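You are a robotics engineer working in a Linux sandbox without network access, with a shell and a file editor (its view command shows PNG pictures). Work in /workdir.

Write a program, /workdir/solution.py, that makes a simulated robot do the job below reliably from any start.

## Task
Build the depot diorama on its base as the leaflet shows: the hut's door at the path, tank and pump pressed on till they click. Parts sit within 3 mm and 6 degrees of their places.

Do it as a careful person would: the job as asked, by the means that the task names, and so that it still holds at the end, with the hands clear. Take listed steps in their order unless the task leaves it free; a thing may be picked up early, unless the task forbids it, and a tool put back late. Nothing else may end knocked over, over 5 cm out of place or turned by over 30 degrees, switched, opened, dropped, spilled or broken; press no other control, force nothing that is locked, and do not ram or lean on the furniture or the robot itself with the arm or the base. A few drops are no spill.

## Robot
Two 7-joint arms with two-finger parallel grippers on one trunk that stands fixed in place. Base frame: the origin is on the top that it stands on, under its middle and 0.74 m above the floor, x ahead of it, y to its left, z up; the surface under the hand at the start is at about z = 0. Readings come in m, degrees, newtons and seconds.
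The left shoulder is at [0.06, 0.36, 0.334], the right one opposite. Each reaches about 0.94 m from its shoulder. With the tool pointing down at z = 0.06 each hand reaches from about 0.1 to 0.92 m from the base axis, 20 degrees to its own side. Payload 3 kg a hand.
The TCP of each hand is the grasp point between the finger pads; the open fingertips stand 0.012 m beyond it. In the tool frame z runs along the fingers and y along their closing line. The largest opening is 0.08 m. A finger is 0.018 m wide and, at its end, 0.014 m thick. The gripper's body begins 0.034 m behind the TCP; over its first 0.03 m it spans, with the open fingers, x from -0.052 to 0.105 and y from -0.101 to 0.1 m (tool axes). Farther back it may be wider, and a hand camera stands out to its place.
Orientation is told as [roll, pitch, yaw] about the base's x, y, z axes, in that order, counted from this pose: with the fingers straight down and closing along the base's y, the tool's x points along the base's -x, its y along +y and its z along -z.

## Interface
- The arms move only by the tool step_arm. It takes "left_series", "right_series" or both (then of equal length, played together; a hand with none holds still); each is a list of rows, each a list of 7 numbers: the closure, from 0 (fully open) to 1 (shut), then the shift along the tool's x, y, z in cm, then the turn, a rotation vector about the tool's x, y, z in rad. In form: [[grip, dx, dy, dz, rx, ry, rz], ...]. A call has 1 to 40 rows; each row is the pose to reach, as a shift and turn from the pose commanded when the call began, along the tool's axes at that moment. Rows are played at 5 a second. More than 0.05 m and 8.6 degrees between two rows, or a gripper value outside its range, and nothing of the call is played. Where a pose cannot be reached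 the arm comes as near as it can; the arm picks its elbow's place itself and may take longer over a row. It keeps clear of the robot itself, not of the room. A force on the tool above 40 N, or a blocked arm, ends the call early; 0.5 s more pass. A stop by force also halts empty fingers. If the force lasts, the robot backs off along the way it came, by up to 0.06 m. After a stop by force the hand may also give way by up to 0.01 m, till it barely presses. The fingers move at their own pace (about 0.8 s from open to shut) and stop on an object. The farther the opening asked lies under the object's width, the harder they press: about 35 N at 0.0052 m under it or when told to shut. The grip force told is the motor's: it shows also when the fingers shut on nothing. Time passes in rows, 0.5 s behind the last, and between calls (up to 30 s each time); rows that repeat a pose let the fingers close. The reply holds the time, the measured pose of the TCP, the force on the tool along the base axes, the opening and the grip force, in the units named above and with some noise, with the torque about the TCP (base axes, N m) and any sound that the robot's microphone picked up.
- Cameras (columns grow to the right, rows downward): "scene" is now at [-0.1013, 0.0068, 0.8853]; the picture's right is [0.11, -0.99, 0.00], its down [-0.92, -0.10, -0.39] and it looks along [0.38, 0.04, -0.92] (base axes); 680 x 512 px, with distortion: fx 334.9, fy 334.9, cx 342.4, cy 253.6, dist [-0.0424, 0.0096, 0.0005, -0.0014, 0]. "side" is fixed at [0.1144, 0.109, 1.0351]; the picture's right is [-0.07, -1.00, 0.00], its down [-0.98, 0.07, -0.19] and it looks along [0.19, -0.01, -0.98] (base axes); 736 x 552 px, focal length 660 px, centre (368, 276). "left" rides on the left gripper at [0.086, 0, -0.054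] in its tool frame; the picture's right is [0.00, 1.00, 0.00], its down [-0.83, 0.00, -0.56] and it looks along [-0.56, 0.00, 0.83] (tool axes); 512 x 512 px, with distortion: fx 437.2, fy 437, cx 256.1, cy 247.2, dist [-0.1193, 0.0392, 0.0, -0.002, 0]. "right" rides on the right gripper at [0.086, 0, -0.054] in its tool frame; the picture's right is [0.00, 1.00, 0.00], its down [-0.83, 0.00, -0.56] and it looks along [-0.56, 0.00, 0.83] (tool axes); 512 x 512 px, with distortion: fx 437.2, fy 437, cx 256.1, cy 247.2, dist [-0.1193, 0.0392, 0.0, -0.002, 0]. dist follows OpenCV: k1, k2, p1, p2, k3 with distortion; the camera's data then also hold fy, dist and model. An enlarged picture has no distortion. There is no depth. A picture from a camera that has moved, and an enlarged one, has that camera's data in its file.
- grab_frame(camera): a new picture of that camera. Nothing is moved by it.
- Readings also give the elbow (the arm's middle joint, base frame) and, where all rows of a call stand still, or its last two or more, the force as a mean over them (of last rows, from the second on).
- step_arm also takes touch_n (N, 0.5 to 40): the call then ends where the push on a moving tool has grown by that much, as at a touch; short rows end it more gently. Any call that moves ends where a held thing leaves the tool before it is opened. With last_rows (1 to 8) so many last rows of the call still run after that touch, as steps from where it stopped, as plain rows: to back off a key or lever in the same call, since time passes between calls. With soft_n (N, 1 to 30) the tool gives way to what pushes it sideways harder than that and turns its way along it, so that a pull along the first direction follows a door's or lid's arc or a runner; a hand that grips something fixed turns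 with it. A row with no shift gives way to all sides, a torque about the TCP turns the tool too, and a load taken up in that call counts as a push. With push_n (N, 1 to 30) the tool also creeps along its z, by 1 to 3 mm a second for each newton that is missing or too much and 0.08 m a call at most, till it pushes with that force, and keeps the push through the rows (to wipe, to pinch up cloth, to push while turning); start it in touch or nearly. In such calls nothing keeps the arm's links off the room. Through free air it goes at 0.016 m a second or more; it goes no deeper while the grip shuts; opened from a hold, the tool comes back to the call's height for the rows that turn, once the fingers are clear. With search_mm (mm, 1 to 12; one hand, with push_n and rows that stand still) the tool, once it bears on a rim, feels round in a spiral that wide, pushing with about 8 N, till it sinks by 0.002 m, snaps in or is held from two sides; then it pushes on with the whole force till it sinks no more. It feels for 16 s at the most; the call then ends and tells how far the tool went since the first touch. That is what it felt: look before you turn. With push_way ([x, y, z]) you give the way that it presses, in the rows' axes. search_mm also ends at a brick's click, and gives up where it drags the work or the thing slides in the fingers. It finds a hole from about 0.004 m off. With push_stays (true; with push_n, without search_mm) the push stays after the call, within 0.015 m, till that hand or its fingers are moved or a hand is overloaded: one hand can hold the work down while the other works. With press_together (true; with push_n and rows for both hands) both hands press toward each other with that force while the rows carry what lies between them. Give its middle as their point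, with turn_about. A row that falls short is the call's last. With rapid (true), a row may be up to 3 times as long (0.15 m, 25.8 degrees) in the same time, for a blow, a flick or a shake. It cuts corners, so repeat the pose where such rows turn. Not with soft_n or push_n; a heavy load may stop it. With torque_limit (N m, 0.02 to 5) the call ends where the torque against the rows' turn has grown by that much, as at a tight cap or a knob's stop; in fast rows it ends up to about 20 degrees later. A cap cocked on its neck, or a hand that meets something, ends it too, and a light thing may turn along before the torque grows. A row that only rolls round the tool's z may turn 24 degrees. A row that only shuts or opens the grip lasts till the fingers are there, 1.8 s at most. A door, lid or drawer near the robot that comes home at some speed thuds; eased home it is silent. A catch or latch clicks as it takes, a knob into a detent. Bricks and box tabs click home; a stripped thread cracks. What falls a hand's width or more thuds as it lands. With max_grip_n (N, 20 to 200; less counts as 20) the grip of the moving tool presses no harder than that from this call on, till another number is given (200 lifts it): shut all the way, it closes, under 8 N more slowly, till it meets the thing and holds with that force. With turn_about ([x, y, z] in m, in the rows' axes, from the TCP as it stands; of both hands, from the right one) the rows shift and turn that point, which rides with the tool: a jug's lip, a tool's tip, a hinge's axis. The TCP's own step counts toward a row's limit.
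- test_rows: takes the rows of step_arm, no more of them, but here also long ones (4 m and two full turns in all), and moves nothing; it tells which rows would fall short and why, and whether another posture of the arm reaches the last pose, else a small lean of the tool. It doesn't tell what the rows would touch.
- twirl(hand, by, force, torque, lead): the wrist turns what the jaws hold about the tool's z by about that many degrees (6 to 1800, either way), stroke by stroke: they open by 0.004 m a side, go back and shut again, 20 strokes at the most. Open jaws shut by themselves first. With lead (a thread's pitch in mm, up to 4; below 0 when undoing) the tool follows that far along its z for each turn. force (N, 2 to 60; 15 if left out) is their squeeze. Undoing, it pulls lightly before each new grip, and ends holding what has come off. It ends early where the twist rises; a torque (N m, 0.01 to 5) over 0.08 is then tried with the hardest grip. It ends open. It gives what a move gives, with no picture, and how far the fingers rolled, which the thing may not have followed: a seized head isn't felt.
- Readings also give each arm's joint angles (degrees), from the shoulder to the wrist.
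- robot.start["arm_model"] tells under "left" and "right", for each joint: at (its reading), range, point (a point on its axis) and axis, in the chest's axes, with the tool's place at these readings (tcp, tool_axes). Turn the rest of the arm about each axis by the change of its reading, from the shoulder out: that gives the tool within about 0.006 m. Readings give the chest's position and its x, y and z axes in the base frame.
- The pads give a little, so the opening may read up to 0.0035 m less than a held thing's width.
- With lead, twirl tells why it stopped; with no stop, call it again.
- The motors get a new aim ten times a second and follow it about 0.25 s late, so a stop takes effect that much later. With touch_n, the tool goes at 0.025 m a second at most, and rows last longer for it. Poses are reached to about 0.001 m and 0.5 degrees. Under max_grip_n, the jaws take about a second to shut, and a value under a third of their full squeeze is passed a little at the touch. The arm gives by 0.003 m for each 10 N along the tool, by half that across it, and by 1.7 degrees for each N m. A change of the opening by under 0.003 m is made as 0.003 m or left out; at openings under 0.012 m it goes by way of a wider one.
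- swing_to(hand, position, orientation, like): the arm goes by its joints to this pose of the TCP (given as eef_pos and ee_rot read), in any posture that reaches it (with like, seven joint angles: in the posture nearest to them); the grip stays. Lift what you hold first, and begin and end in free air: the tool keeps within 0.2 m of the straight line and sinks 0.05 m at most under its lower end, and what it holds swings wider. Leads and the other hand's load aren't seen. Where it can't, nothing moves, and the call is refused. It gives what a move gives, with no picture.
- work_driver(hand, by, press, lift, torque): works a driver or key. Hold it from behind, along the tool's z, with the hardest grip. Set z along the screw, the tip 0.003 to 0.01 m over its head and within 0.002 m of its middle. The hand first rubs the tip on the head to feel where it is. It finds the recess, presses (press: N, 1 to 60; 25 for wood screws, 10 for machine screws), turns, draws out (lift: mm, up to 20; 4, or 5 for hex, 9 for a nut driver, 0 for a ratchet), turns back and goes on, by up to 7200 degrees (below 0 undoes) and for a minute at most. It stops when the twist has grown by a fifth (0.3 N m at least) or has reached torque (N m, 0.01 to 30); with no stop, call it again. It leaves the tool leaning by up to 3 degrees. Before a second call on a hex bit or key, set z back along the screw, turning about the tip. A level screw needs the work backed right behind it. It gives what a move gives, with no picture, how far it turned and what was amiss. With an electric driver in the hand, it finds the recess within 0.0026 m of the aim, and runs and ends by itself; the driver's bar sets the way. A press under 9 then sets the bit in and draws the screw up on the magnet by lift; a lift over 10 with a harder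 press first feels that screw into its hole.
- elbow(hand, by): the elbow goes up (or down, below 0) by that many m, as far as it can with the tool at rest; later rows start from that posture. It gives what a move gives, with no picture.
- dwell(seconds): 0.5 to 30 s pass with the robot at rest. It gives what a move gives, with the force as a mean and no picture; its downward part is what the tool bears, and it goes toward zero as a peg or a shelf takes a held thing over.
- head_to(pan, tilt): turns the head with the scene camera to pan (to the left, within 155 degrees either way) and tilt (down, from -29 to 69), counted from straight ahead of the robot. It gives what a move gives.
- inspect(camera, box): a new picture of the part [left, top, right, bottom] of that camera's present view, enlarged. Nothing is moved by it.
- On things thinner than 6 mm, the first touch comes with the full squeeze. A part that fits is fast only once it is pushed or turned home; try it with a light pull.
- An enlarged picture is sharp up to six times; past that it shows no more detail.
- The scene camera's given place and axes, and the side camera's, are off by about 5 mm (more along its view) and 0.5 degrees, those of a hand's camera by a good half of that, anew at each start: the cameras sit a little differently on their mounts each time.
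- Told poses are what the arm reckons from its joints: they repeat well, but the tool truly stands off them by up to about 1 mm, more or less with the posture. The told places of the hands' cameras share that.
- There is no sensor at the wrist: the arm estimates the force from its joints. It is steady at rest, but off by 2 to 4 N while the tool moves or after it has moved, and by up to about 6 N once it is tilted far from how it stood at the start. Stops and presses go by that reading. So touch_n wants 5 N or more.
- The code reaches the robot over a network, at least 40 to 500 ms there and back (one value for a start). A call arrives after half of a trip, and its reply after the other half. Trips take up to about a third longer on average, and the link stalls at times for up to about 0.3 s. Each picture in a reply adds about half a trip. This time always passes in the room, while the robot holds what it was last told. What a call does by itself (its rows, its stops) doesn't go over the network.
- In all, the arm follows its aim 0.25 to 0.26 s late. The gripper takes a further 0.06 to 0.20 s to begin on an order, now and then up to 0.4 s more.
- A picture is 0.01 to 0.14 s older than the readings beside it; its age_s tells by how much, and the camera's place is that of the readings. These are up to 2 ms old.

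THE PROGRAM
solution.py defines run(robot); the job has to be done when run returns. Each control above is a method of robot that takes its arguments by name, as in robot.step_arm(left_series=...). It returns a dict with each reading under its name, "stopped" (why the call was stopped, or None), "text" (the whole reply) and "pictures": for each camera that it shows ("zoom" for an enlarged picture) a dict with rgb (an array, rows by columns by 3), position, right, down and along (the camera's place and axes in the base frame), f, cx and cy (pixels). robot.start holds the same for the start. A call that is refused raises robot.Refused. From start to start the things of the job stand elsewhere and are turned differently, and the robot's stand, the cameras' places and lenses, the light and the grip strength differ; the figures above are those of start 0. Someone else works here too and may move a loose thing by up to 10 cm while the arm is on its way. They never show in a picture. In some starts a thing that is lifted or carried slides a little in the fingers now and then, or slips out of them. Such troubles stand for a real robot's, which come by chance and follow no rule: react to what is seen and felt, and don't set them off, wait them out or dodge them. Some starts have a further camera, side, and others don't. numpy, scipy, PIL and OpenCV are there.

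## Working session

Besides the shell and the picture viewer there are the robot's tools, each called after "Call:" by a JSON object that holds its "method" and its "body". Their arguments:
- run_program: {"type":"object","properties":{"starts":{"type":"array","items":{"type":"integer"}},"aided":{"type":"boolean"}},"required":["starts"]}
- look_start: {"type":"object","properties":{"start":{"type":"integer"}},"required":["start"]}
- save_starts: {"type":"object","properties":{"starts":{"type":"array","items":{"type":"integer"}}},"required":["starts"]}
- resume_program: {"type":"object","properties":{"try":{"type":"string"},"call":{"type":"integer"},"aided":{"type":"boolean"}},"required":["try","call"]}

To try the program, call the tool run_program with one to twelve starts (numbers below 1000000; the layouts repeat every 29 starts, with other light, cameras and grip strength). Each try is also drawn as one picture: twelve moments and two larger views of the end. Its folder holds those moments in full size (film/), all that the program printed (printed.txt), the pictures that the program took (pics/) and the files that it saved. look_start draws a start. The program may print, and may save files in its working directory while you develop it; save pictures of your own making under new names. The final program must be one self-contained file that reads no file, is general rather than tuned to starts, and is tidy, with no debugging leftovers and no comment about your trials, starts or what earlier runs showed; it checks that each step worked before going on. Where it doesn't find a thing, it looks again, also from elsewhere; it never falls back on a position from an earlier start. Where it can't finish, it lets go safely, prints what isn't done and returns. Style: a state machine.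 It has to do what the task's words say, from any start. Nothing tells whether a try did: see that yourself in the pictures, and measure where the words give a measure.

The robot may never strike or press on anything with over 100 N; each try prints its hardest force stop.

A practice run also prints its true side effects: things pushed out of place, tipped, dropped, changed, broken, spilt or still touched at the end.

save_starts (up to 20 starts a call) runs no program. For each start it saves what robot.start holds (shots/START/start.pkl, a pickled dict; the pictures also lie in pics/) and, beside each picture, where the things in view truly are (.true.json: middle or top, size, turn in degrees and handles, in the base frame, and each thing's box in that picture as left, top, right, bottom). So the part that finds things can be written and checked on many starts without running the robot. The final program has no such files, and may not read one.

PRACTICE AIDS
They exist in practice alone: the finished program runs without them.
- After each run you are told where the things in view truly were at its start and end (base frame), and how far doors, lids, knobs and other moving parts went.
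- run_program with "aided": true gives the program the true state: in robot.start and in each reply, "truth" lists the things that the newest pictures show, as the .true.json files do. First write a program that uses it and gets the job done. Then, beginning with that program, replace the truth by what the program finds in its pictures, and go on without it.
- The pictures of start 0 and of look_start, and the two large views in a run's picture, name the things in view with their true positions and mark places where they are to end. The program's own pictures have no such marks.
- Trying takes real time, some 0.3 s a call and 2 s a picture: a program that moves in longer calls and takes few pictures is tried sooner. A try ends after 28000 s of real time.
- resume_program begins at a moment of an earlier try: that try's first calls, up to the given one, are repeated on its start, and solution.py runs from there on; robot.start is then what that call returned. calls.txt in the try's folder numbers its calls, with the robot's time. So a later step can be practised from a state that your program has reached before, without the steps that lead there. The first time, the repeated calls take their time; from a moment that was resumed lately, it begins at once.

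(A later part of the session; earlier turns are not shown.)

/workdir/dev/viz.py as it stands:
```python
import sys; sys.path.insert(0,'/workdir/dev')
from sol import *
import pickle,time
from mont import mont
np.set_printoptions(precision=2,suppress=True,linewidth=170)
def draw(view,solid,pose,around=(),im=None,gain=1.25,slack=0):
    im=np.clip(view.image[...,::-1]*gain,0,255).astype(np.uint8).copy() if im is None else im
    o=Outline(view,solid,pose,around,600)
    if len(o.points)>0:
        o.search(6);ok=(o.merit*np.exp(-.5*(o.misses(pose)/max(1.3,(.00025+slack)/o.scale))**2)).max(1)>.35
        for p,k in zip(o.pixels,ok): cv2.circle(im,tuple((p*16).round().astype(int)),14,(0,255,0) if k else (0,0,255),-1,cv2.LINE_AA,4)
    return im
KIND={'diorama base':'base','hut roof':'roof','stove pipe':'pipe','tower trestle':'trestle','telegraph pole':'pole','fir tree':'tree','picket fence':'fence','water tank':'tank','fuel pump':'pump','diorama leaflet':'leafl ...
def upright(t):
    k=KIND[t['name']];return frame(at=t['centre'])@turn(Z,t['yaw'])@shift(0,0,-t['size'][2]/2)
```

```bash
cd /workdir && python3 dev/lg.py 24 92-126 | cut -c1-230 | grep -v "^    step_arm\|swing_to" | head -120; ls runs/025_start24 runs/025_start24/film
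```

```text
[92] CHECK trestle call=266 t=520 cpu=57
 fit#0 follow base q=0.80 n=229 d=[0.44 0.13 0.23] [-0.04 -0.1 -0.08]
 fit#1 seated trestle q=0.71 n=264 d=[0.14 -0.1 -0.11] [-0.46 -0.3 0.34]
 fit#2 seated trestle q=0.71 n=265 d=[0.13 -0.1 0.35] [-0.4 -0.3 0.41]
 on seat [0.52 0.33 -0.11]mm [0.77 0.38 -179.66]deg [0.2 -0.1 0.6] True
[93] CHOOSE trestle call=267 t=520 cpu=57
[94] LOCATE call=267 t=520 cpu=57
 fit#0 fitted base q=0.75 n=135 d=[-0.58 -0.48 0.11] [0.2 0.05 -0.07]
 fit#1 fitted yard board q=0.83 n=761 d=[-0.26 -0.74 0.32] [-0.11 0.01 -0.03]
 fit#2 fitted tree q=0.84 n=47 d=[4.37 -9.59 0.17] [-0.62 -0.18 -10.9]
 fit#3 fitted pump q=0.84 n=77 d=[-0.82 -0.53 2.95] [2.26 -0.05 0.65]
 fit#4 fitted pole q=0.71 n=275 d=[0.9 -0.93 -0.09] [-0.1 -0.27 -4.94]
 fit#5 fitted pole q=0.67 n=185 d=[-0.01 1.29 0.51] [-4.45 1.74 -8.56]
 fit#6 fitted pole q=0.41 n=273 d=[3.19 -2.54 0.19] [2.59 -0.03 -2.89]
 fit#7 fitted fence q=0.69 n=123 d=[-0.25 0.07 0.19] [0.85 0.53 0.31]
 fit#8 fitted fence q=0.67 n=128 d=[-3.03 0.16 0.17] [2.95 -4.45 0.27]
 fit#9 fitted fence q=0.67 n=153 d=[3.97 -2.19 0.52] [-0.29 0.13 0.17]
 fit#10 fitted fence q=0.61 n=125 d=[-0.1 0.34 -0.01] [0.1 0.6 -0.57]
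 fit#11 fitted fence q=0.67 n=133 d=[-0.05 -3.32 0.27] [1.34 -0.09 0.36]
 fit#12 fitted fence q=0.68 n=133 d=[-0.5 3.56 0.25] [1.06 -0.43 0.15]
 fit#13 fitted fence q=0.59 n=131 d=[-0.13 0.82 0.18] [0.26 -0.35 0.54]
 fit#14 fitted fence q=0.70 n=143 d=[-0.96 -0.19 0.24] [0.26 -0.06 -0.11]
 fit#15 fitted fence q=0.74 n=162 d=[-3.76 -1.96 0.54] [-2.59 -3.8 0.75]
 fit#16 fitted fence q=0.63 n=132 d=[0.93 1.19 0.5] [1.92 8.06 0.22]
 fit#17 fitted fence q=0.62 n=150 d=[-1.6 0.78 0.34] [-0.28 1.01 1.38]
 fit#18 fitted fence q=0.68 n=142 d=[-0.73 -3.82 0.26] [0.14 0.43 -0.1]
 fit#19 fitted fence q=0.68 n=146 d=[-1.27 3.27 0.31] [0.11 0.45 -0.03]
 fit#20 fitted fence q=0.57 n=155 d=[-1.37 1.73 0.25] [-0.46 1.15 2.43]
 fit#21 fitted tank q=0.71 n=174 d=[-0.67 0.29 0.63] [-0.05 -0.79 0.65]
 fit#22 fitted tank q=0.76 n=106 d=[3.39 2.02 0.62] [0.8 -1.81 -1.67]
 fit#23 fitted tank q=0.82 n=162 d=[2.2 1.83 0.6] [-3.39 -5.46 -12.81]
 fit#24 fitted tank q=0.32 n=247 d=[-0.04 -6.84 0.56] [-3.48 0.24 -5.99]
 fit#25 fitted tank q=0.75 n=102 d=[2.6 -7.84 0.57] [0.75 -1.79 -5.58]
 fit#26 fitted tank q=0.14 n=231 d=[3.19 -6.2 1.09] [-2.64 1.64 -3.33]
 fit#27 fitted tank q=0.08 n=232 d=[-1.66 0.15 1.12] [-0.44 0.29 0.67]
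 fit#28 fitted tank q=0.09 n=227 d=[-2.66 1.64 1.08] [-0.39 0.73 -0.75]
[95] PLAN tank call=269 t=523 cpu=60
 move offer right cost 3.9 lean 17/67 w45.1 open57 grip [-1.83 0. 3.62] rpy[0. 37.5 -0.]
[96] REACH tank call=269 t=523 cpu=90
 270 step_arm r [340.59 -108.05 287.1] F[1.1 0.1 0.1] o58.4 rows2 T[-0.01 0.11 0.04] 
 fit#0 fitted yard board q=0.85 n=404 d=[0.61 0.89 0.26] [0. 0.03 0.06]
 fit#1 fitted tank q=0.64 n=176 d=[4.56 2.43 0.5] [6.04 -14.47 4.05]
 fit#2 fitted pump q=0.77 n=193 d=[0.85 1.2 -1.66] [-0.52 -3.15 0.27]
!! Could not go to the part and check that it is still there: the tank has been moved.
[97] RECOVER tank call=272 t=557 cpu=90
[98] LOCATE tank call=272 t=557 cpu=90
[99] PLAN tank call=272 t=557 cpu=90
 move offer right cost 3.6 lean 3/67 w45.1 open57 grip [-1.83 0. 3.62] rpy[-0. 37.5 -0.]
[100] REACH tank call=272 t=557 cpu=118
 273 step_arm r [422.63 -111.13 101.75] F[1.4 -1.1 0.6] o58.4 rows2 T[0.22 0.13 -0.06] 
 fit#0 fitted yard board q=0.89 n=570 d=[0.06 -0.25 -0.09] [-0.03 -0. -0.14]
 fit#1 fitted tank q=0.45 n=184 d=[-3.16 -1.71 2.52] [4.35 -8.19 1.4]
 fit#2 fitted pump q=0.75 n=191 d=[0.22 0.61 -1.65] [0.79 -1.63 -0.17]
[101] GRASP tank call=275 t=589 cpu=118
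 276 step_arm r [404.72 -109.38 85.43] F[0.3 -0.1 1.7] o58.4 rows3 T[0.13 0.03 0.09] 
 277 step_arm {'touch_n': 7} r [405.22 -111.28 42.83] F[-0.2 0.7 0.9] o58.4 rows9 T[0.04 -0.15 0.03] 
 278 step_arm r [405.22 -111.38 42.93] F[-0.2 0.7 1.1] o44.8 rows3 T[0.05 -0.16 0.05] 
 279 step_arm {'touch_n': 25} r [404.82 -111.58 78.13] F[-1.1 0.9 0.] o44.8 rows8 T[0.07 -0.08 -0.09] 
 fit#0 fit_held tank q=0.43 n=347 d=[-0.76 -0.33 -0.64] [2.34 -1.94 -0.21]
[102] WITNESS tank call=280 t=599 cpu=118
 284 inspect {'camera': 'left', 'box': [185, 178, 323, 316]} {'3.69 times; it has an f, cx and cy of its own': ''}
 fit#0 side_views fingers q=0.63 n=250 d=[-1.21 -2.01 -0.1] [-0.07 0.01 -0.22]
 fit#1 fit_held tank q=0.27 n=784 d=[-0.19 0.09 -0.16] [0.5 0.02 0.64]
 fit#2 fit_held tank q=0.30 n=771 d=[-0.8 -1.33 1.29] [-1.54 -1.44 -0.82]
 fit#3 fit_held tank q=0.21 n=721 d=[-2.17 1.55 -1.62] [4.28 4.02 2.76]
 fit#4 fit_held tank q=0.26 n=741 d=[-4.43 -3.8 -0.33] [-0.8 -2.4 -1.21]
 fit#5 fit_held tank q=0.31 n=784 d=[-0.84 1.67 -2.42] [4.48 5.23 0.27]
 fit#6 fit_held tank q=0.20 n=660 d=[-1.92 1.43 -3.45] [6.68 0.78 3.74]
 fit#7 fit_held tank q=0.25 n=827 d=[-3.06 -2.43 2.93] [-2.83 1.64 -0.03]
 fit#8 fit_held tank q=0.30 n=771 d=[-0.8 -1.33 1.29] [-1.54 -1.44 -0.82]
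 fit#9 fit_held tank q=0.28 n=868 d=[-2.02 0.48 3.99] [0.56 3.5 0.66]
 fit#10 fit_held tank q=0.25 n=856 d=[-3.94 -4.16 1.11] [-1.72 -1.51 -1.52]
 fit#11 fit_held tank q=0.20 n=660 d=[-2.55 -0.27 -1.02] [1.63 3.33 -0.44]
 fit#12 fit_held tank q=0.26 n=713 d=[-2.92 -3.77 -0.28] [-8.02 7.5 -4.5]
 fit#13 fit_held tank q=0.16 n=700 d=[1.3 2.59 2.76] [6.65 -6.53 2.35]
 fit#14 fit_held tank q=0.12 n=658 d=[-4.59 -3.29 -0.93] [-1.08 2.51 -0.63]
 fit#15 fit_held tank q=0.18 n=646 d=[-2.26 -2.39 -0.43] [-2.57 0.08 -4.56]
 fit#16 fit_held tank q=0.26 n=777 d=[-3.12 -1.95 2.4] [0.21 -1.22 1.21]
 fit#17 fit_held tank q=0.28 n=845 d=[1.79 0.85 5.42] [4.5 -8.53 -2.71]
 fit#18 fit_held tank q=0.23 n=896 d=[-5.22 -4.01 0.14] [-0.33 -1.2 -0.86]
 fit#19 fit_held tank q=0.27 n=877 d=[7.25 7.19 -0.29] [10.46 -4.98 2.12]
 fit#20 fit_held tank q=0.14 n=609 d=[0.14 0.51 -2.11] [0.82 -1. 1.83]
 fit#21 fit_held tank q=0.16 n=721 d=[-1.74 1. 1.95] [0.42 4.06 2.85]
 fit#22 fit_held tank q=0.11 n=715 d=[-2.93 -2.14 -2.46] [-0.64 -1.34 0.86]
 fit#23 fit_held tank q=0.17 n=613 d=[-3.83 -3.14 -0.84] [-3.99 4.18 -4.04]
 fit#24 fit_held tank q=0.28 n=954 d=[1.56 1.72 0.91] [3.33 -1.11 2.21]
 fit#25 fit_held tank q=0.30 n=1045 d=[-0.88 1.24 4.76] [-0.04 5.06 2.11]
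 fit#26 fit_held tank q=0.26 n=1049 d=[-1.71 -1.21 0.57] [-0.01 -1.47 0.71]
 fit#27 fit_held tank q=0.27 n=972 d=[4.38 3.71 2.95] [2.3 1.01 1.69]
 fit#28 fit_held tank q=0.11 n=645 d=[-0.87 -0.93 -3.89] [-0.24 0.64 -0.48]
 fit#29 fit_held tank q=0.16 n=686 d=[-2.71 0.15 -1.62] [-5.63 12.35 3.45]
 fit#30 fit_held tank q=0.10 n=705 d=[-3.31 -3.82 -4.25] [-1.57 2.78 -3.41]
 fit#31 fit_held tank q=0.15 n=734 d=[-4.73 -3.42 -3.62] [-4.64 6.92 -2.41]
 fit#32 fit_held tank q=0.30 n=994 d=[0.82 1.74 0.71] [7.3 -1.93 5.21]
 fit#33 fit_held tank q=0.33 n=1109 d=[1.43 2.29 6.87] [2.53 2.67 7.93]
 fit#34 fit_held tank q=0.44 n=1118 d=[-6.01 -2.75 1.46] [-0.29 4.37 -0.56]
 fit#35 fit_held tank q=0.27 n=968 d=[7.29 5.35 2.99] [8.48 -7.5 3.8]
 fit#36 fit_held tank q=0.12 n=645 d=[-2.26 -2.14 -3.34] [1.68 -2.84 -1.51]
 fit#37 fit_held tank q=0.10 n=934 d=[-2.88 -0.89 -3.18] [-3.51 7.01 2.06]
 fit#38 fit_held tank q=0.10 n=717 d=[-0.03 -2.19 -1.7] [2.93 -6.93 -3.]
 fit#39 fit_held tank q=0.09 n=737 d=[-4.64 -3.71 -1.2] [-0.3 1.26 -5.12]
 fit#40 fit_held tank q=0.32 n=1023 d=[2.81 2.63 0.52] [11.01 -9.5 4.38]
 fit#41 fit_held tank q=0.44 n=1127 d=[4.45 4.14 7.42] [6.08 -5.49 2.57]
 fit#42 fit_held tank q=0.32 n=1186 d=[1.21 1.69 1.79] [4.4 -2.75 -0.96]
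 fit#43 fit_held tank q=0.25 n=1096 d=[7.48 8.24 -2.02] [11.98 -2.29 0.86]
 fit#44 fit_held tank q=0.13 n=623 d=[-1.51 -1.53 -1.6] [-0.17 -2.46 -0.77]
 fit#45 fit_held tank q=0.11 n=874 d=[-1.24 -0.24 -1.05] [1.15 -1.5 1.67]
 fit#46 fit_held tank q=0.09 n=711 d=[-1.19 -3.93 -3.6] [-0.36 0.62 -5.53]
 fit#47 fit_held tank q=0.12 n=692 d=[-4.95 -4.14 -0.93] [0.29 2.52 -7.4]
 fit#48 fit_held tank q=0.22 n=976 d=[5.94 2.71 -2.07] [1.57 -2.86 3.18]
 fit#49 fit_held tank q=0.35 n=1195 d=[7.84 6.01 3.94] [10.44 -13.81 1.14]
 fit#50 fit_held tank q=0.24 n=1100 d=[1.79 2.06 -0.96] [5.82 -4.43 -1.47]
 fit#51 fit_held tank q=0.25 n=1149 d=[11.56 9.45 0.06] [8.01 -10.44 -3.73]
 fit#52 fit_held tank q=0.14 n=541 d=[-5.05 -4.04 0.49] [-2.71 1.88 -2.64]
 fit#53 fit_held tank q=0.10 n=843 d=[-1.75 -0.93 -2.22] [-2.86 4.41 0.62]
 fit#54 fit_held tank q=0.10 n=675 d=[-4. -6.06 -2.86] [-9.06 7.32 -6.29]
 fit#55 fit_held tank q=0.12 n=697 d=[-2.37 -0.94 -2.45] [2.67 3.13 1.08]
 fit#56 fit_held tank q=0.18 n=843 d=[4.16 0.16 2.83] [-0.94 -8.26 4.94]
 fit#57 fit_held tank q=0.18 n=972 d=[4.14 -0.4 3.62] [-3.1 -3.59 4.01]
 fit#58 fit_held tank q=0.32 n=1183 d=[6.49 4.72 -2.14] [16.94 -22.73 0.56]
runs/025_start24:
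calls.txt
film
film.png
log.txt
pics
printed.txt
solution.py
state

runs/025_start24/film:
00_0s.png
01_53s.png
02_131s.png
03_210s.png
04_327s.png
05_653s.png
06_841s.png
07_1191s.png
08_1492s.png
09_1834s.png
10_2508s.png
11_2777s.png
```

```bash
cd /workdir && cat src/j_steps.py && grep -n "tank" src/*.py && cat dev/fits.py dev/pm.py
```

```text
# ------------------------------------------------------- the leaflet's steps

class Step:
    """A part's seat on its support (mm, degrees), how deep it goes in (mm), and the parts that it needs there."""

    def __init__(self, kind, place, depth, yaw=0, support='base', needs=(), clicks=False):
        self.kind, self.depth, self.clicks = kind, depth * MM, clicks
        self.support, self.needs = support, (support, *needs)
        self.seat = shift(*np.multiply(place, MM)) @ turn(Z, yaw)

    def misfit(self, pose):
        """How far a pose on the support is off the seat: sideways (m), upward (m) and in degrees."""
        there, centre = inverse(self.seat) @ pose, SOLIDS[self.kind].centre
        way = apply(there, centre) - centre
        turns = [gap(there, copy)[1] for copy in symmetries(self.kind, 360)] if FOLDS[self.kind] else [angle_between(there[:3, 2], Z)]
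        return np.linalg.norm(way[:2]), way[2], min(turns)


STEPS = (Step('window wall', (HUT[0], HUT[1] + 34, GROUND), 44),
         Step('end wall', (HUT[0] - 50, HUT[1], GROUND), 44, yaw=90),
         Step('end wall', (HUT[0] + 50, HUT[1], GROUND), 44, yaw=90),
         Step('door wall', (HUT[0], HUT[1] - 34, GROUND), 44),
         Step('roof', (*HUT, 73.2), 7, needs=WALLS),
         Step('pipe', (0, 0, 34.2), 13.8, support='roof'),
         Step('trestle', (*TOWER, 10), 14),
         Step('tank', (0, 0, 84), 11, support='trestle', clicks=True),
         Step('pump', (*PUMP_PIN, GROUND), 11, clicks=True),
         Step('tree', (*TREE_HOLE, 10), 14),
         Step('pole', (*POLE_SOCKET, 10), 14),
         Step('fence', (*FENCE_SEATS[0], 10), 14),
         Step('fence', (*FENCE_SEATS[1], 10), 14))
MOST_SLIDE, MOST_TWIST = 0.038, 20


def base_margins(room, pose):
    """How far the base in a pose would be from what is fixed round it, and from the loose parts."""
    things = [t for t in room.things[1:] if t.found and not t.rides(room.base)]
    fixed = [room.stands, room.heaps, MAST.skin] + [apply(t.pose, t.solid.skin) for t in things if t.kind in FIXTURES]
    loose = [MAST.skin] + [apply(t.pose, t.solid.outer) for t in things if t.kind not in FIXTURES]
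    beyond = [np.abs(apply(inverse(pose), np.vstack(points))) - room.base.solid.high for points in (fixed, loose)]
    return np.array([b.max(1).min() for b in beyond])


def handier_base(rig, room, first):
    """A pose near its first to which the base has to be slid lest a later step find no room; or None."""
    def cost(pose, step):
        later = room.imagined(pose, STEPS[:STEPS.index(step)])
        planner = Planner(rig, later, later.loose(step.kind), step, [])
        move = planner.part.found and planner.best_move(planner.part.pose, planner.seats(), 2 * FAIR_COST)
        return move.cost ** 2 if move else MOST_COST ** 2

    now = room.base.pose
    costs = {step: cost(now, step) for step in STEPS if step.kind in WALLS + ('pole', 'fence')}
    if max(costs.values()) < (1.5 * FAIR_COST) ** 2:
        return None
    best, bound = None, 0.7 * sum(costs.values())
    least = np.minimum(base_margins(room, now) - 2 * MM, (0.008, 0.04))
    ways = np.vstack([np.zeros(3), unit(lathe([(1, 0)], sides=12)) * MOST_SLIDE])
    for way, yaw in itertools.product(ways, np.linspace(-MOST_TWIST, MOST_TWIST, 5)):
        pose, total = shift(*way) @ first @ turn(Z, yaw), 0
        if all(np.all(base_margins(room, blend(now, pose, share)) > least) for share in (1, 0.7, 0.35)):
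            for step in sorted(costs, key=costs.get, reverse=True):
                total += cost(pose, step) if total < bound else 0
            if total < bound:
                best, bound = pose, total
    return best


def walk(room, goal):
    """Poses through which the base gets to a goal. It turns only while it slides, so it goes to and fro on the way."""
    poses = [room.base.pose]
    for share in np.linspace(0, 1, int(gap(poses[0], goal)[1] / 1.2) + 1)[1:]:
        middle = blend(poses[0], goal, share)
        least = min(base_margins(room, middle).min(), 5 * MM)
        beside = [shift(*way) @ middle for way in lathe([(8 * MM, 0)], sides=8)]
        free = [pose for pose in beside if base_margins(room, pose).min() > least]
        poses.append(max(free + [middle], key=lambda pose: gap(pose, poses[-1])[0]))
    return poses[1:] + [goal]
src/b_shapes.py:11:    'timber': (69, 55, 41), 'tank': (71, 99, 120), 'hoop': (34, 37, 40),
src/b_shapes.py:225:def make_tank():
src/b_shapes.py:226:    pieces = [('tank', lathe([(22.2, 0), (22.2, 33)], sides=32)),
src/b_shapes.py:227:              ('tank', lathe([(23, 33), (23, 34.2), (0.5, 42)], sides=32)),
src/b_shapes.py:312:    'trestle': make_trestle(), 'tank': make_tank(), 'pump': make_pump(), 'tree': make_tree(),
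src/b_shapes.py:323:FOLDS = {**dict.fromkeys(SOLIDS, 2), **dict.fromkeys(('pipe', 'tank', 'pump', 'tree'), 0), 'trestle': 4,
src/b_shapes.py:327:        'tank': ((Y, 88.6), (Y, 161)), 'tree': ((Y, 107), (Y, 68)), 'pole': ((X, 90),), 'fence': ((X, 90),),
src/g_room.py:3:PARTS = ('window wall', 'end wall', 'end wall', 'door wall', 'roof', 'tank', 'tree', 'trestle', 'pump', 'pipe',
src/g_room.py:248:            if best.quality > (0.56 if fixture or thing.kind == 'tank' else 0.64):
src/i_plan.py:17:    'tank': [((0, 0, 21), Y, 45, 0, NEVER), ((0, 0, 31), Y, 46, 0.6, NEVER), ((0, 0, 6), Y, 45, NEVER, 0)],
src/i_plan.py:27:STEADY = ('roof', 'tank', 'pump', 'trestle')
src/i_plan.py:29:RESTS = {kind: [(*lies[0], 1)] * (kind not in ('roof', 'tank')) + [(Y, 0, 0 if kind in STEADY else 10)]
src/j_steps.py:26:         Step('tank', (0, 0, 84), 11, support='trestle', clicks=True),
"""python3 dev/fits.py RUN n:k[:view] ... -> /tmp/o.png overlays of logged fits"""
from viz import *
import glob
def rundir(r): return glob.glob(f'/workdir/runs/*{r}')[-1] if 'start' in r else sorted(glob.glob(f'/workdir/runs/*_start{r}'))[-1]
def load_fit(r,n,k):
    f=undump(f'{rundir(r)}/state/{int(n):03d}_fits.pkl')[int(k)]
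    for v,e in zip(f['views'],f['eyes']): v.camera.correction=inverse(v.told)@e
    return f
def load_state(r,n): return undump(f'{rundir(r)}/state/{int(n):03d}.pkl')[1]
if __name__=='__main__':
    ims=[];r=sys.argv[1]
    for a in sys.argv[2:]:
        if ':' not in a: r=a;continue
        n,k,*v=a.split(':');f=load_fit(r,n,k);ims.append(draw(f['views'][int(v[0]) if v else 0],f['solid'],f['pose'],f['around'],slack=f['k'].get('slack',0)))
    mont(ims,'/tmp/o.png',min(len(ims),3 if len(ims)!=4 else 4),380 if len(ims)==4 else 500)
"""python3 dev/pm.py RUNDIR size cols n n n : montage of numbered pictures"""
import sys,glob,cv2,numpy as np
d,size,cols=sys.argv[1],int(sys.argv[2]),int(sys.argv[3]);ims=[]
for n in sys.argv[4:]:
    f=glob.glob(f'{d}/pics/{int(n):03d}_*.png')[0] if n.isdigit() else f'{d}/{n}';im=cv2.resize(cv2.imread(f),(size,size),interpolation=cv2.INTER_AREA);cv2.putText(im,n,(3,14),0,.5,(0,255,255));ims.append(im)
ims+=[ims[0]*0]*(-len(ims)%cols);cv2.imwrite('/tmp/o.png',np.vstack([np.hstack(ims[i:i+cols]) for i in range(0,len(ims),cols)]))
```

```bash
cd /workdir && rm -f /tmp/o.png && cd dev && python3 fits.py 24 94:23 96:1 100:1 101:0 102:1:1 102:34:1 && sed -n 222,232p ../src/b_shapes.py && sed -n 305,333p ../src/b_shapes.py; grep -n "TRUTH" ../runs/025_start24/log.txt | head
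```

```text
    return Solid(pieces)


def make_tank():
    pieces = [('tank', lathe([(22.2, 0), (22.2, 33)], sides=32)),
              ('tank', lathe([(23, 33), (23, 34.2), (0.5, 42)], sides=32)),
              ('hole', lathe([(4, -FILM), (4, 0)]))]
    pieces += [('hoop', lathe([(22.5, z - 0.75), (22.5, z + 0.75)], sides=32)) for z in (14, 22.2, 30.4)]
    return Solid(pieces)


FIXTURES = ('base', 'yard board', 'hut board', 'leaflet')
BOARD_TOP = 8
HOLDERS = {'hut board': (('window wall', 0, 126), ('end wall', 0, 74), ('door wall', 0, 22), ('end wall', 0, -30)),
           'yard board': (('pole', -52, 122), ('fence', -38, -62), ('fence', -38, -122))}
SOLIDS = {
    'base': make_base(), 'window wall': make_wall(94, (-22, 22)), 'door wall': make_wall(94, ()),
    'end wall': make_wall(62, (0,)), 'roof': make_roof(), 'pipe': make_pipe(),
    'trestle': make_trestle(), 'tank': make_tank(), 'pump': make_pump(), 'tree': make_tree(),
    'pole': make_pole(), 'fence': make_fence(), 'leaflet': make_leaflet(),
    'hut board': make_board([(0, y + s, 50, 6, 20.4) for _, _, y in HOLDERS['hut board'] for s in (-6.3, 6.3)]),
    'yard board': make_board([(-52, 122, 30, 26, 24), (48, 116, 26, 26, 22), (52, -122, 26, 26, 22),
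                              (-38, -62, 76, 16, 20), (-38, -122, 76, 16, 20)]),
}
PALM = Solid([('robot', block((-21, 21), (-101, 101), (-112, -35)))])
TABLE = Solid([('table', block((-100, 800), (-1500, 1500), (-30, 0)))])
MAST = make_mast()

# In how many turns about its own axis a thing looks alike; 0 for round things.
FOLDS = {**dict.fromkeys(SOLIDS, 2), **dict.fromkeys(('pipe', 'tank', 'pump', 'tree'), 0), 'trestle': 4,
         **dict.fromkeys(FIXTURES, 1)}
# The ways in which a thing can lie, beside standing upright.
LIES = {'pipe': ((Y, 84.3),), 'pump': ((Y, 91.4),), 'trestle': ((Y, 87.5), (Y, 154)),
        'tank': ((Y, 88.6), (Y, 161)), 'tree': ((Y, 107), (Y, 68)), 'pole': ((X, 90),), 'fence': ((X, 90),),
        'roof': ((X, 126), (Y, 90), (X, 180)), **dict.fromkeys(WALLS, ((X, 90),))}
# What a thing is recognised by: a board with its parts, the leaflet by its lowest figures.
LOOKS = {**SOLIDS, 'leaflet': Solid(SOLIDS['leaflet'].pieces[2:4] + [('paper', block((-92, 168), (-96, -95), (0, 1)))]),
         **{board: Solid(SOLIDS[board].pieces + [(material, points + (x, y, BOARD_TOP)) for kind, x, y in holders
                                                 for material, points in SOLIDS[kind].pieces])
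            for board, holders in HOLDERS.items()}}
```

View /tmp/o.png

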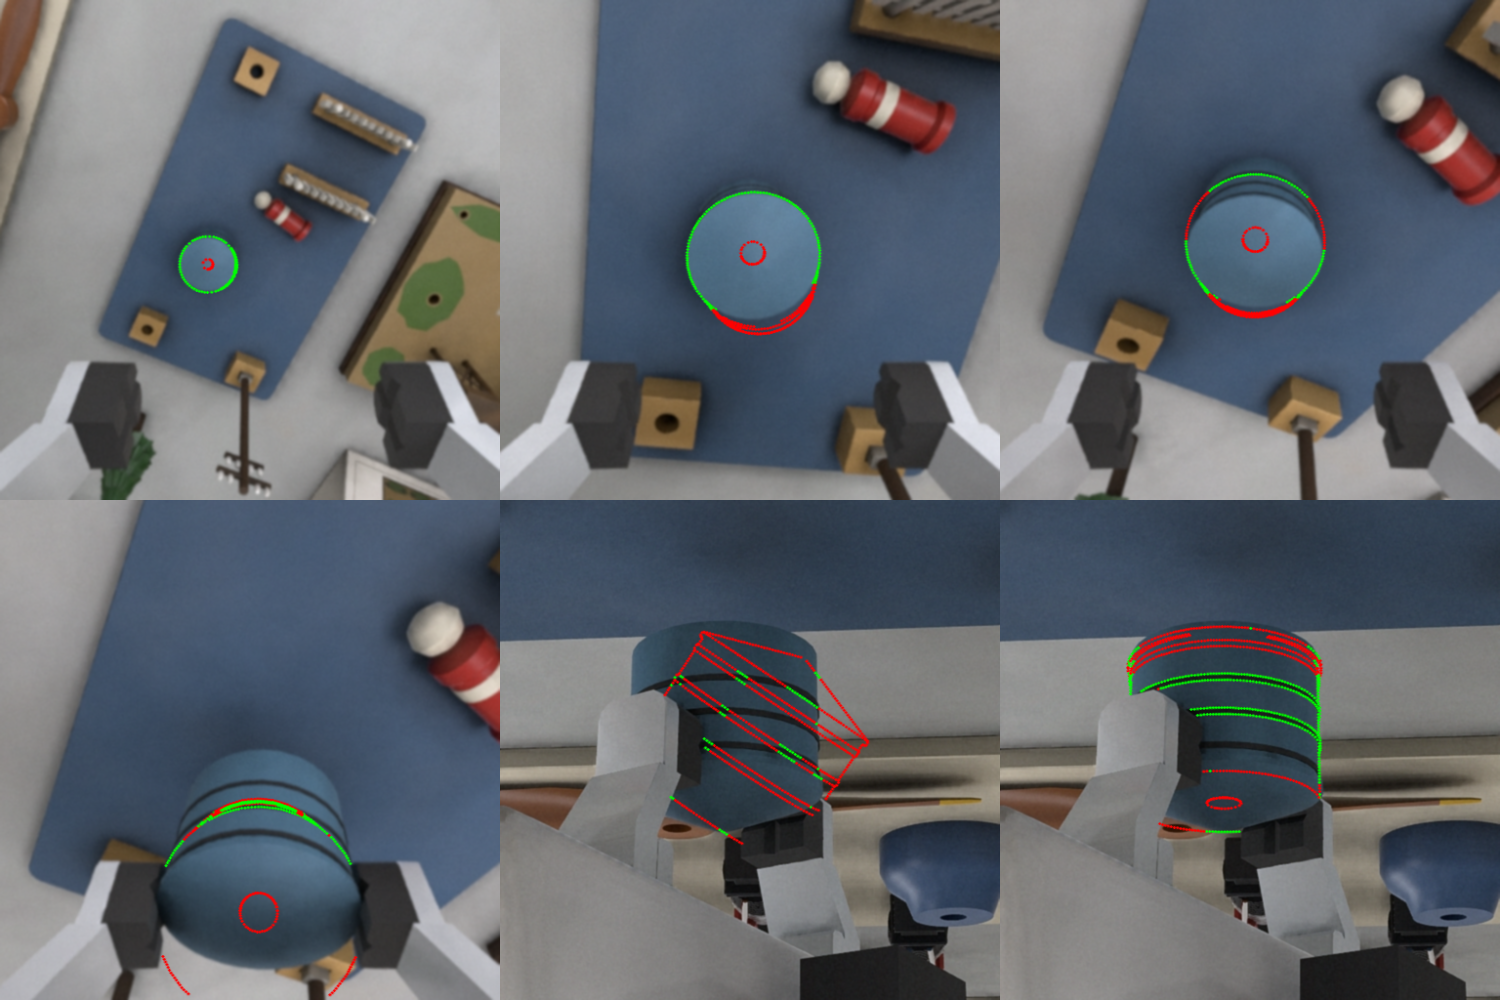

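```bash
cd /workdir && cat src/c_vision.py
```

```text
# ------------------------------------------------------------------ pictures

def tone(rgb):
    """Log brightness and two colour coordinates."""
    r, g, b = np.moveaxis(np.log(np.maximum(rgb, 0) + 8), -1, 0)
    return np.stack([(r + g + b) / 3, r - g, (r + g) / 2 - b], -1)


def unlike(seen, wanted):
    """How far seen tones are from wanted ones, as a sum of squares."""
    strength, hue = np.hypot(wanted[..., 1], wanted[..., 2]), np.arctan2(wanted[..., 1], wanted[..., 2])
    a, b = np.sin(hue), np.cos(hue)
    d = seen - wanted
    return ((d[..., 0] / 0.33) ** 2
            + ((d[..., 1] * a + d[..., 2] * b) / (0.05 + 0.16 * strength)) ** 2
            + ((d[..., 1] * b - d[..., 2] * a) / (0.035 + 0.05 * strength)) ** 2)


class Camera:
    """What has been learnt of a camera: how it sits on its mount, and its colour cast."""

    def __init__(self, name):
        self.name, self.correction, self.gain = name, np.eye(4), np.ones(3)
        self.doubt = np.linalg.inv(leeway(3, 4, 0.25, 0.25) if name in HANDS else leeway(5, 8, 0.5, 0.5))

    def learn(self, view, solid, fit, true_pose, known):
        """Corrects the mount by a fit of a body whose pose is known, with that information matrix."""
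        rot, lever = view.pose[:3, :3], apply(fit.pose, solid.centre) - view.eye
        slopes = np.block([[rot, np.cross(rot.T, lever).T], [np.zeros((3, 3)), rot]])
        noise = 4 * np.linalg.inv(fit.information + leeway(50, 50, 20, 20)) + np.linalg.inv(known)
        trust = self.doubt @ slopes.T @ np.linalg.inv(slopes @ self.doubt @ slopes.T + noise)
        self.correction = self.correction @ from_twist(-trust @ offset_from(fit.pose, true_pose, solid.centre))
        self.doubt = self.doubt - trust @ slopes @ self.doubt


class View:
    """A picture without distortion. Its screens are the parts of the robot that may hide things in it."""

    def __init__(self, picture, camera):
        self.camera, self.screens = camera, []
        self.f, self.middle = picture['f'], np.array([picture['cx'], picture['cy']])
        rgb = np.asarray(picture['rgb'])
        self.size = np.array(rgb.shape[1::-1])
        if picture.get('dist') is not None:
            lens = np.array([[self.f, 0, self.middle[0]], [0, picture.get('fy', self.f), self.middle[1]], [0, 0, 1]])
            ideal = lens.copy()
            ideal[1, 1] = self.f
            rgb = cv2.undistort(rgb, lens, np.asarray(picture['dist'], float), None, ideal)
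        self.rgb = rgb
        axes = np.array([picture['right'], picture['down'], picture['along']]).T
        self.told = frame(Rotation.from_matrix(axes).as_matrix(), picture['position'])
        self.balance(camera.gain)

    def balance(self, gain):
        self.image = cv2.GaussianBlur((self.rgb * gain).astype(np.float32), (0, 0), 0.7)

    @property
    def pose(self):
        return self.told @ self.camera.correction

    @property
    def eye(self):
        return self.pose[:3, 3]

    def project(self, points):
        p = (np.asarray(points) - self.eye) @ self.pose[:3, :3]
        return p[..., :2] / np.maximum(p[..., 2:], 1e-3) * self.f + self.middle

    def rays(self, pixels):
        d = (np.asarray(pixels, float) - self.middle) / self.f
        return unit(np.concatenate([d, np.ones_like(d[..., :1])], -1) @ self.pose[:3, :3].T)

    def on_level(self, pixels, z):
        rays = self.rays(pixels)
        return self.eye + rays * ((z - self.eye[2]) / np.minimum(rays[..., 2:], -1e-3))

    def shows(self, points, border=4):
        pixels = self.project(points)
        return np.all((pixels >= border) & (pixels <= self.size - 1 - border), -1)

    def pixel_size(self, point):
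        return np.linalg.norm(point - self.eye) / self.f

    def sample(self, pixels):
        pixels = pixels.astype(np.float32)
        return cv2.remap(self.image, pixels[..., 0], pixels[..., 1], cv2.INTER_LINEAR,
                         borderMode=cv2.BORDER_REPLICATE)


def trace(bodies, eye, rays):
    """What the rays meet first among (solid, pose) bodies: body, depth, material, normal."""
    depth, body = np.full(len(rays), np.inf), np.full(len(rays), -1)
    material, normal = np.zeros(len(rays), int), np.tile(Z, (len(rays), 1))
    for k, (solid, pose) in enumerate(bodies):
        i, d, m, n = solid.cast(apply(inverse(pose), eye), rays @ pose[:3, :3])
        nearer = d < depth[i]
        i = i[nearer]
        body[i], depth[i], material[i], normal[i] = k, d[nearer], m[nearer], n[nearer] @ pose[:3, :3].T
    return body, depth, material, normal


def shaded(material, normal):
    return tone(ALBEDO[material] * np.interp(normal[:, 2], (-1, 0, 1), (0.4, 0.7, 1))[:, None])


class Outline:
    """Points on the edges that a body should show in a view, and the edges found near them."""

    def __init__(self, view, solid, pose, around, count):
        self.view = view
        eye = apply(inverse(pose), view.eye)
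        facing = np.einsum('ijk,ik->ij', solid.edge_normals, eye - solid.edges[:, 0]) > 0
        sharp = np.einsum('ij,ij->i', solid.edge_normals[:, 0], solid.edge_normals[:, 1]) < 0.75
        edges = solid.edges[(facing[:, 0] != facing[:, 1]) | (facing[:, 0] & sharp)]
        ends = view.project(apply(pose, edges))
        inside = np.clip(ends, 0, view.size)
        run = ends[:, 1] - ends[:, 0]
        step = max(3.0, np.linalg.norm(inside[:, 1] - inside[:, 0], axis=1).sum() / (3 * count))
        length = np.minimum(np.linalg.norm(run, axis=1), 3000)
        marks = np.diff(np.floor(np.r_[0, np.cumsum(length)] / step)).astype(int)
        edge = np.repeat(np.arange(len(edges)), marks)
        share = (np.arange(len(edge)) - np.repeat(np.cumsum(marks) - marks, marks) + 0.5) / marks[edge]
        points = edges[edge, 0] + share[:, None] * (edges[edge, 1] - edges[edge, 0])
        keep = view.shows(apply(pose, points))
        points, across = points[keep], unit(run[edge[keep]]) @ [[0, 1], [-1, 0]]

        bodies = [(solid, pose)] + list(around) + view.screens
        offsets = apply(pose, points) - view.eye
        keep = trace(bodies, view.eye, unit(offsets))[1] > np.linalg.norm(offsets, axis=1) - 0.2 * MM
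        points, across = points[keep], across[keep]
        pixels = view.project(apply(pose, points))
        sides = np.vstack([pixels - 1.6 * across, pixels + 1.6 * across])
        body, _, material, normal = trace(bodies, view.eye, view.rays(sides))
        own, tones = (body == 0).reshape(2, -1), shaded(material, normal).reshape(2, -1, 3)
        contrast = np.linalg.norm((tones[1] - tones[0]) * [1, 2, 2], axis=1)
        keep = own.any(0) & ((contrast > 0.25) | ~own.all(0)) & ~(body > len(around)).reshape(2, -1).any(0)
        self.points, self.across, self.pixels = points[keep], across[keep], pixels[keep]
        self.own, self.tones = own[:, keep], tones[:, keep]
        self.weight = np.clip(contrast[keep] / 0.4, 0.3, 1)
        self.scale = view.pixel_size(apply(pose, solid.centre))

    def search(self, reach):
        """Keeps, for each point, the best few edges within reach (pixels) across it."""
        steps = np.arange(-reach - 4, reach + 5)
        line = self.view.sample(self.pixels[:, None] + steps[:, None] * self.across[:, None])
        rise = (line[:, 2:] - line[:, :-2])[:, 2:-2]
        level = rise.mean(-1, keepdims=True)
        rise = np.sqrt(level[..., 0] ** 2 + 1.5 * ((rise - level) ** 2).sum(-1))
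        before, at, after = rise[:, :-2], rise[:, 1:-1], rise[:, 2:]
        place = steps[4:-4] + np.clip((after - before) / (2 * (2 * at - before - after) + 1e-6), -0.5, 0.5)
        tones = tone(line)
        sides = np.array([tones[:, 2:-6], tones[:, 6:-2]])
        seen = (sides[1] - sides[0]) * [1, 2, 2]
        strength = np.linalg.norm(seen, axis=-1)
        agree = np.einsum('ijk,ik->ij', unit(seen), unit((self.tones[1] - self.tones[0]) * [1, 2, 2]))
        wrong = 0.45 * unlike(sides, self.tones[:, :, None])
        swapped = np.clip(np.minimum(wrong, 12) - 3 * 0.45 * unlike(sides, self.tones[::-1, :, None]), 0, None)
        wrong = np.where(self.own[:, :, None], wrong, np.minimum(wrong, 6) * 0.4 + swapped).sum(0)
        merit = ((at >= before) & (at > after)) * np.clip((strength - 0.05) / 0.15, 0, 1)
        merit = merit * np.clip(0.7 + 0.6 * agree, 0.25, 1) / (1 + (wrong / 9) ** 2)
        best = np.argsort(-merit, axis=1)[:, :4]
        self.merit = np.take_along_axis(merit, best, 1)
        self.found = np.take_along_axis(place, best, 1) + (self.pixels * self.across).sum(1)[:, None]

    def misses(self, pose):
        return self.found - (self.view.project(apply(pose, self.points)) * self.across).sum(1)[:, None]

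    def slopes(self, pose, pivot):
        """How the points move across their edges with a shift, a turn about the pivot, and a swelling."""
        points, rot = apply(pose, self.points), self.view.pose[:3, :3]
        p = (points - self.view.eye) @ rot
        pull = np.c_[self.across, -(self.across * p[:, :2]).sum(1) / p[:, 2]] * (self.view.f / p[:, 2:]) @ rot.T
        return np.c_[pull, np.cross(points - pivot, pull), (1.0 * self.own[0] - self.own[1]) / self.scale]


class Fit:
    """A pose found in pictures. Its information matrix is for shifts, and turns about the body's centre."""

    def __init__(self, pose, quality=0.0, information=None, points=0):
        self.pose, self.quality, self.points = pose, quality, points
        self.information = np.zeros((6, 6)) if information is None else information

    def beats(self, rival, caution=1.0):
        """Whether it is better than another fit by more than chance would make it."""
        return self.quality > rival.quality + caution * (0.03 + 0.9 / np.sqrt(self.points + 1))


def leeway(sideways, up, tilt, spin):
    """The information matrix of a pose known to so many mm and degrees."""
    return np.diag(1 / np.r_[np.array([sideways, sideways, up]) * MM, np.radians([tilt, tilt, spin])] ** 2)


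def offset_from(pose, start, centre):
    return np.r_[apply(pose, centre) - apply(start, centre),
                 cv2.Rodrigues(pose[:3, :3] @ start[:3, :3].T)[0].ravel()]


def nudged(pose, change, centre):
    return shift(*change[:3]) @ about(apply(pose, centre), from_twist(np.r_[0, 0, 0, change[3:]])) @ pose


def fit_pose(solid, start, views, around, reach, prior, anchor=None, count=300, slack=0.0):
    """Moves a body from start till its edges lie on those of the views; its outline may swell a little.

    reach is how far off it may be (m); prior is what is known of its pose beside the views, about
    anchor; slack is how truly the model renders its outline (m).
    """
    pose, anchor, swelling = start, start if anchor is None else anchor, 0.0
    for span in (reach, reach / 3, 0):
        outlines = [o for o in (Outline(v, solid, pose, around, count) for v in views) if len(o.points) > 4]
        if not outlines:
            return Fit(start)
        known = np.pad(prior, (0, 1))
        known[6, 6] = (0.05 * MM + 0.3 * slack + 0.2 * outlines[0].scale) ** -2
        for o in outlines:
            o.search(int(np.clip(max(span, 2 * slack) / o.scale + 3, 4, 90)))
        for width in np.geomspace(0.6, 0.04, 9):
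            information, pull, matched = np.zeros((7, 7)), np.zeros(7), 0.0
            for o in outlines:
                sigma = max(0.7, width * span / o.scale, slack / o.scale)
                slopes = o.slopes(pose, apply(pose, solid.centre))
                miss = o.misses(pose) - swelling * slopes[:, 6:]
                like = o.merit * np.exp(-0.5 * (miss / sigma) ** 2)
                total = like.sum(1)
                weight = o.weight * total / (total + 0.2) / sigma ** 2 * min(1, 60 / len(total))
                information += (slopes.T * weight) @ slopes
                pull += slopes.T @ (weight * (like * miss).sum(1) / (total + 1e-9))
                tight = max(1.3, (0.25 * MM + slack) / o.scale)
                matched += o.weight @ (o.merit * np.exp(-0.5 * (miss / tight) ** 2)).max(1)
            change = np.linalg.solve(information + known, pull - known @ np.r_[offset_from(pose, anchor, solid.centre), swelling])
            pose, swelling = nudged(pose, change[:6], solid.centre), swelling + change[6]
    information -= np.outer(information[6], information[6]) / (information[6, 6] + known[6, 6])
    return Fit(pose, matched / sum(o.weight.sum() for o in outlines), information[:6, :6],
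               sum(len(o.points) for o in outlines))
```

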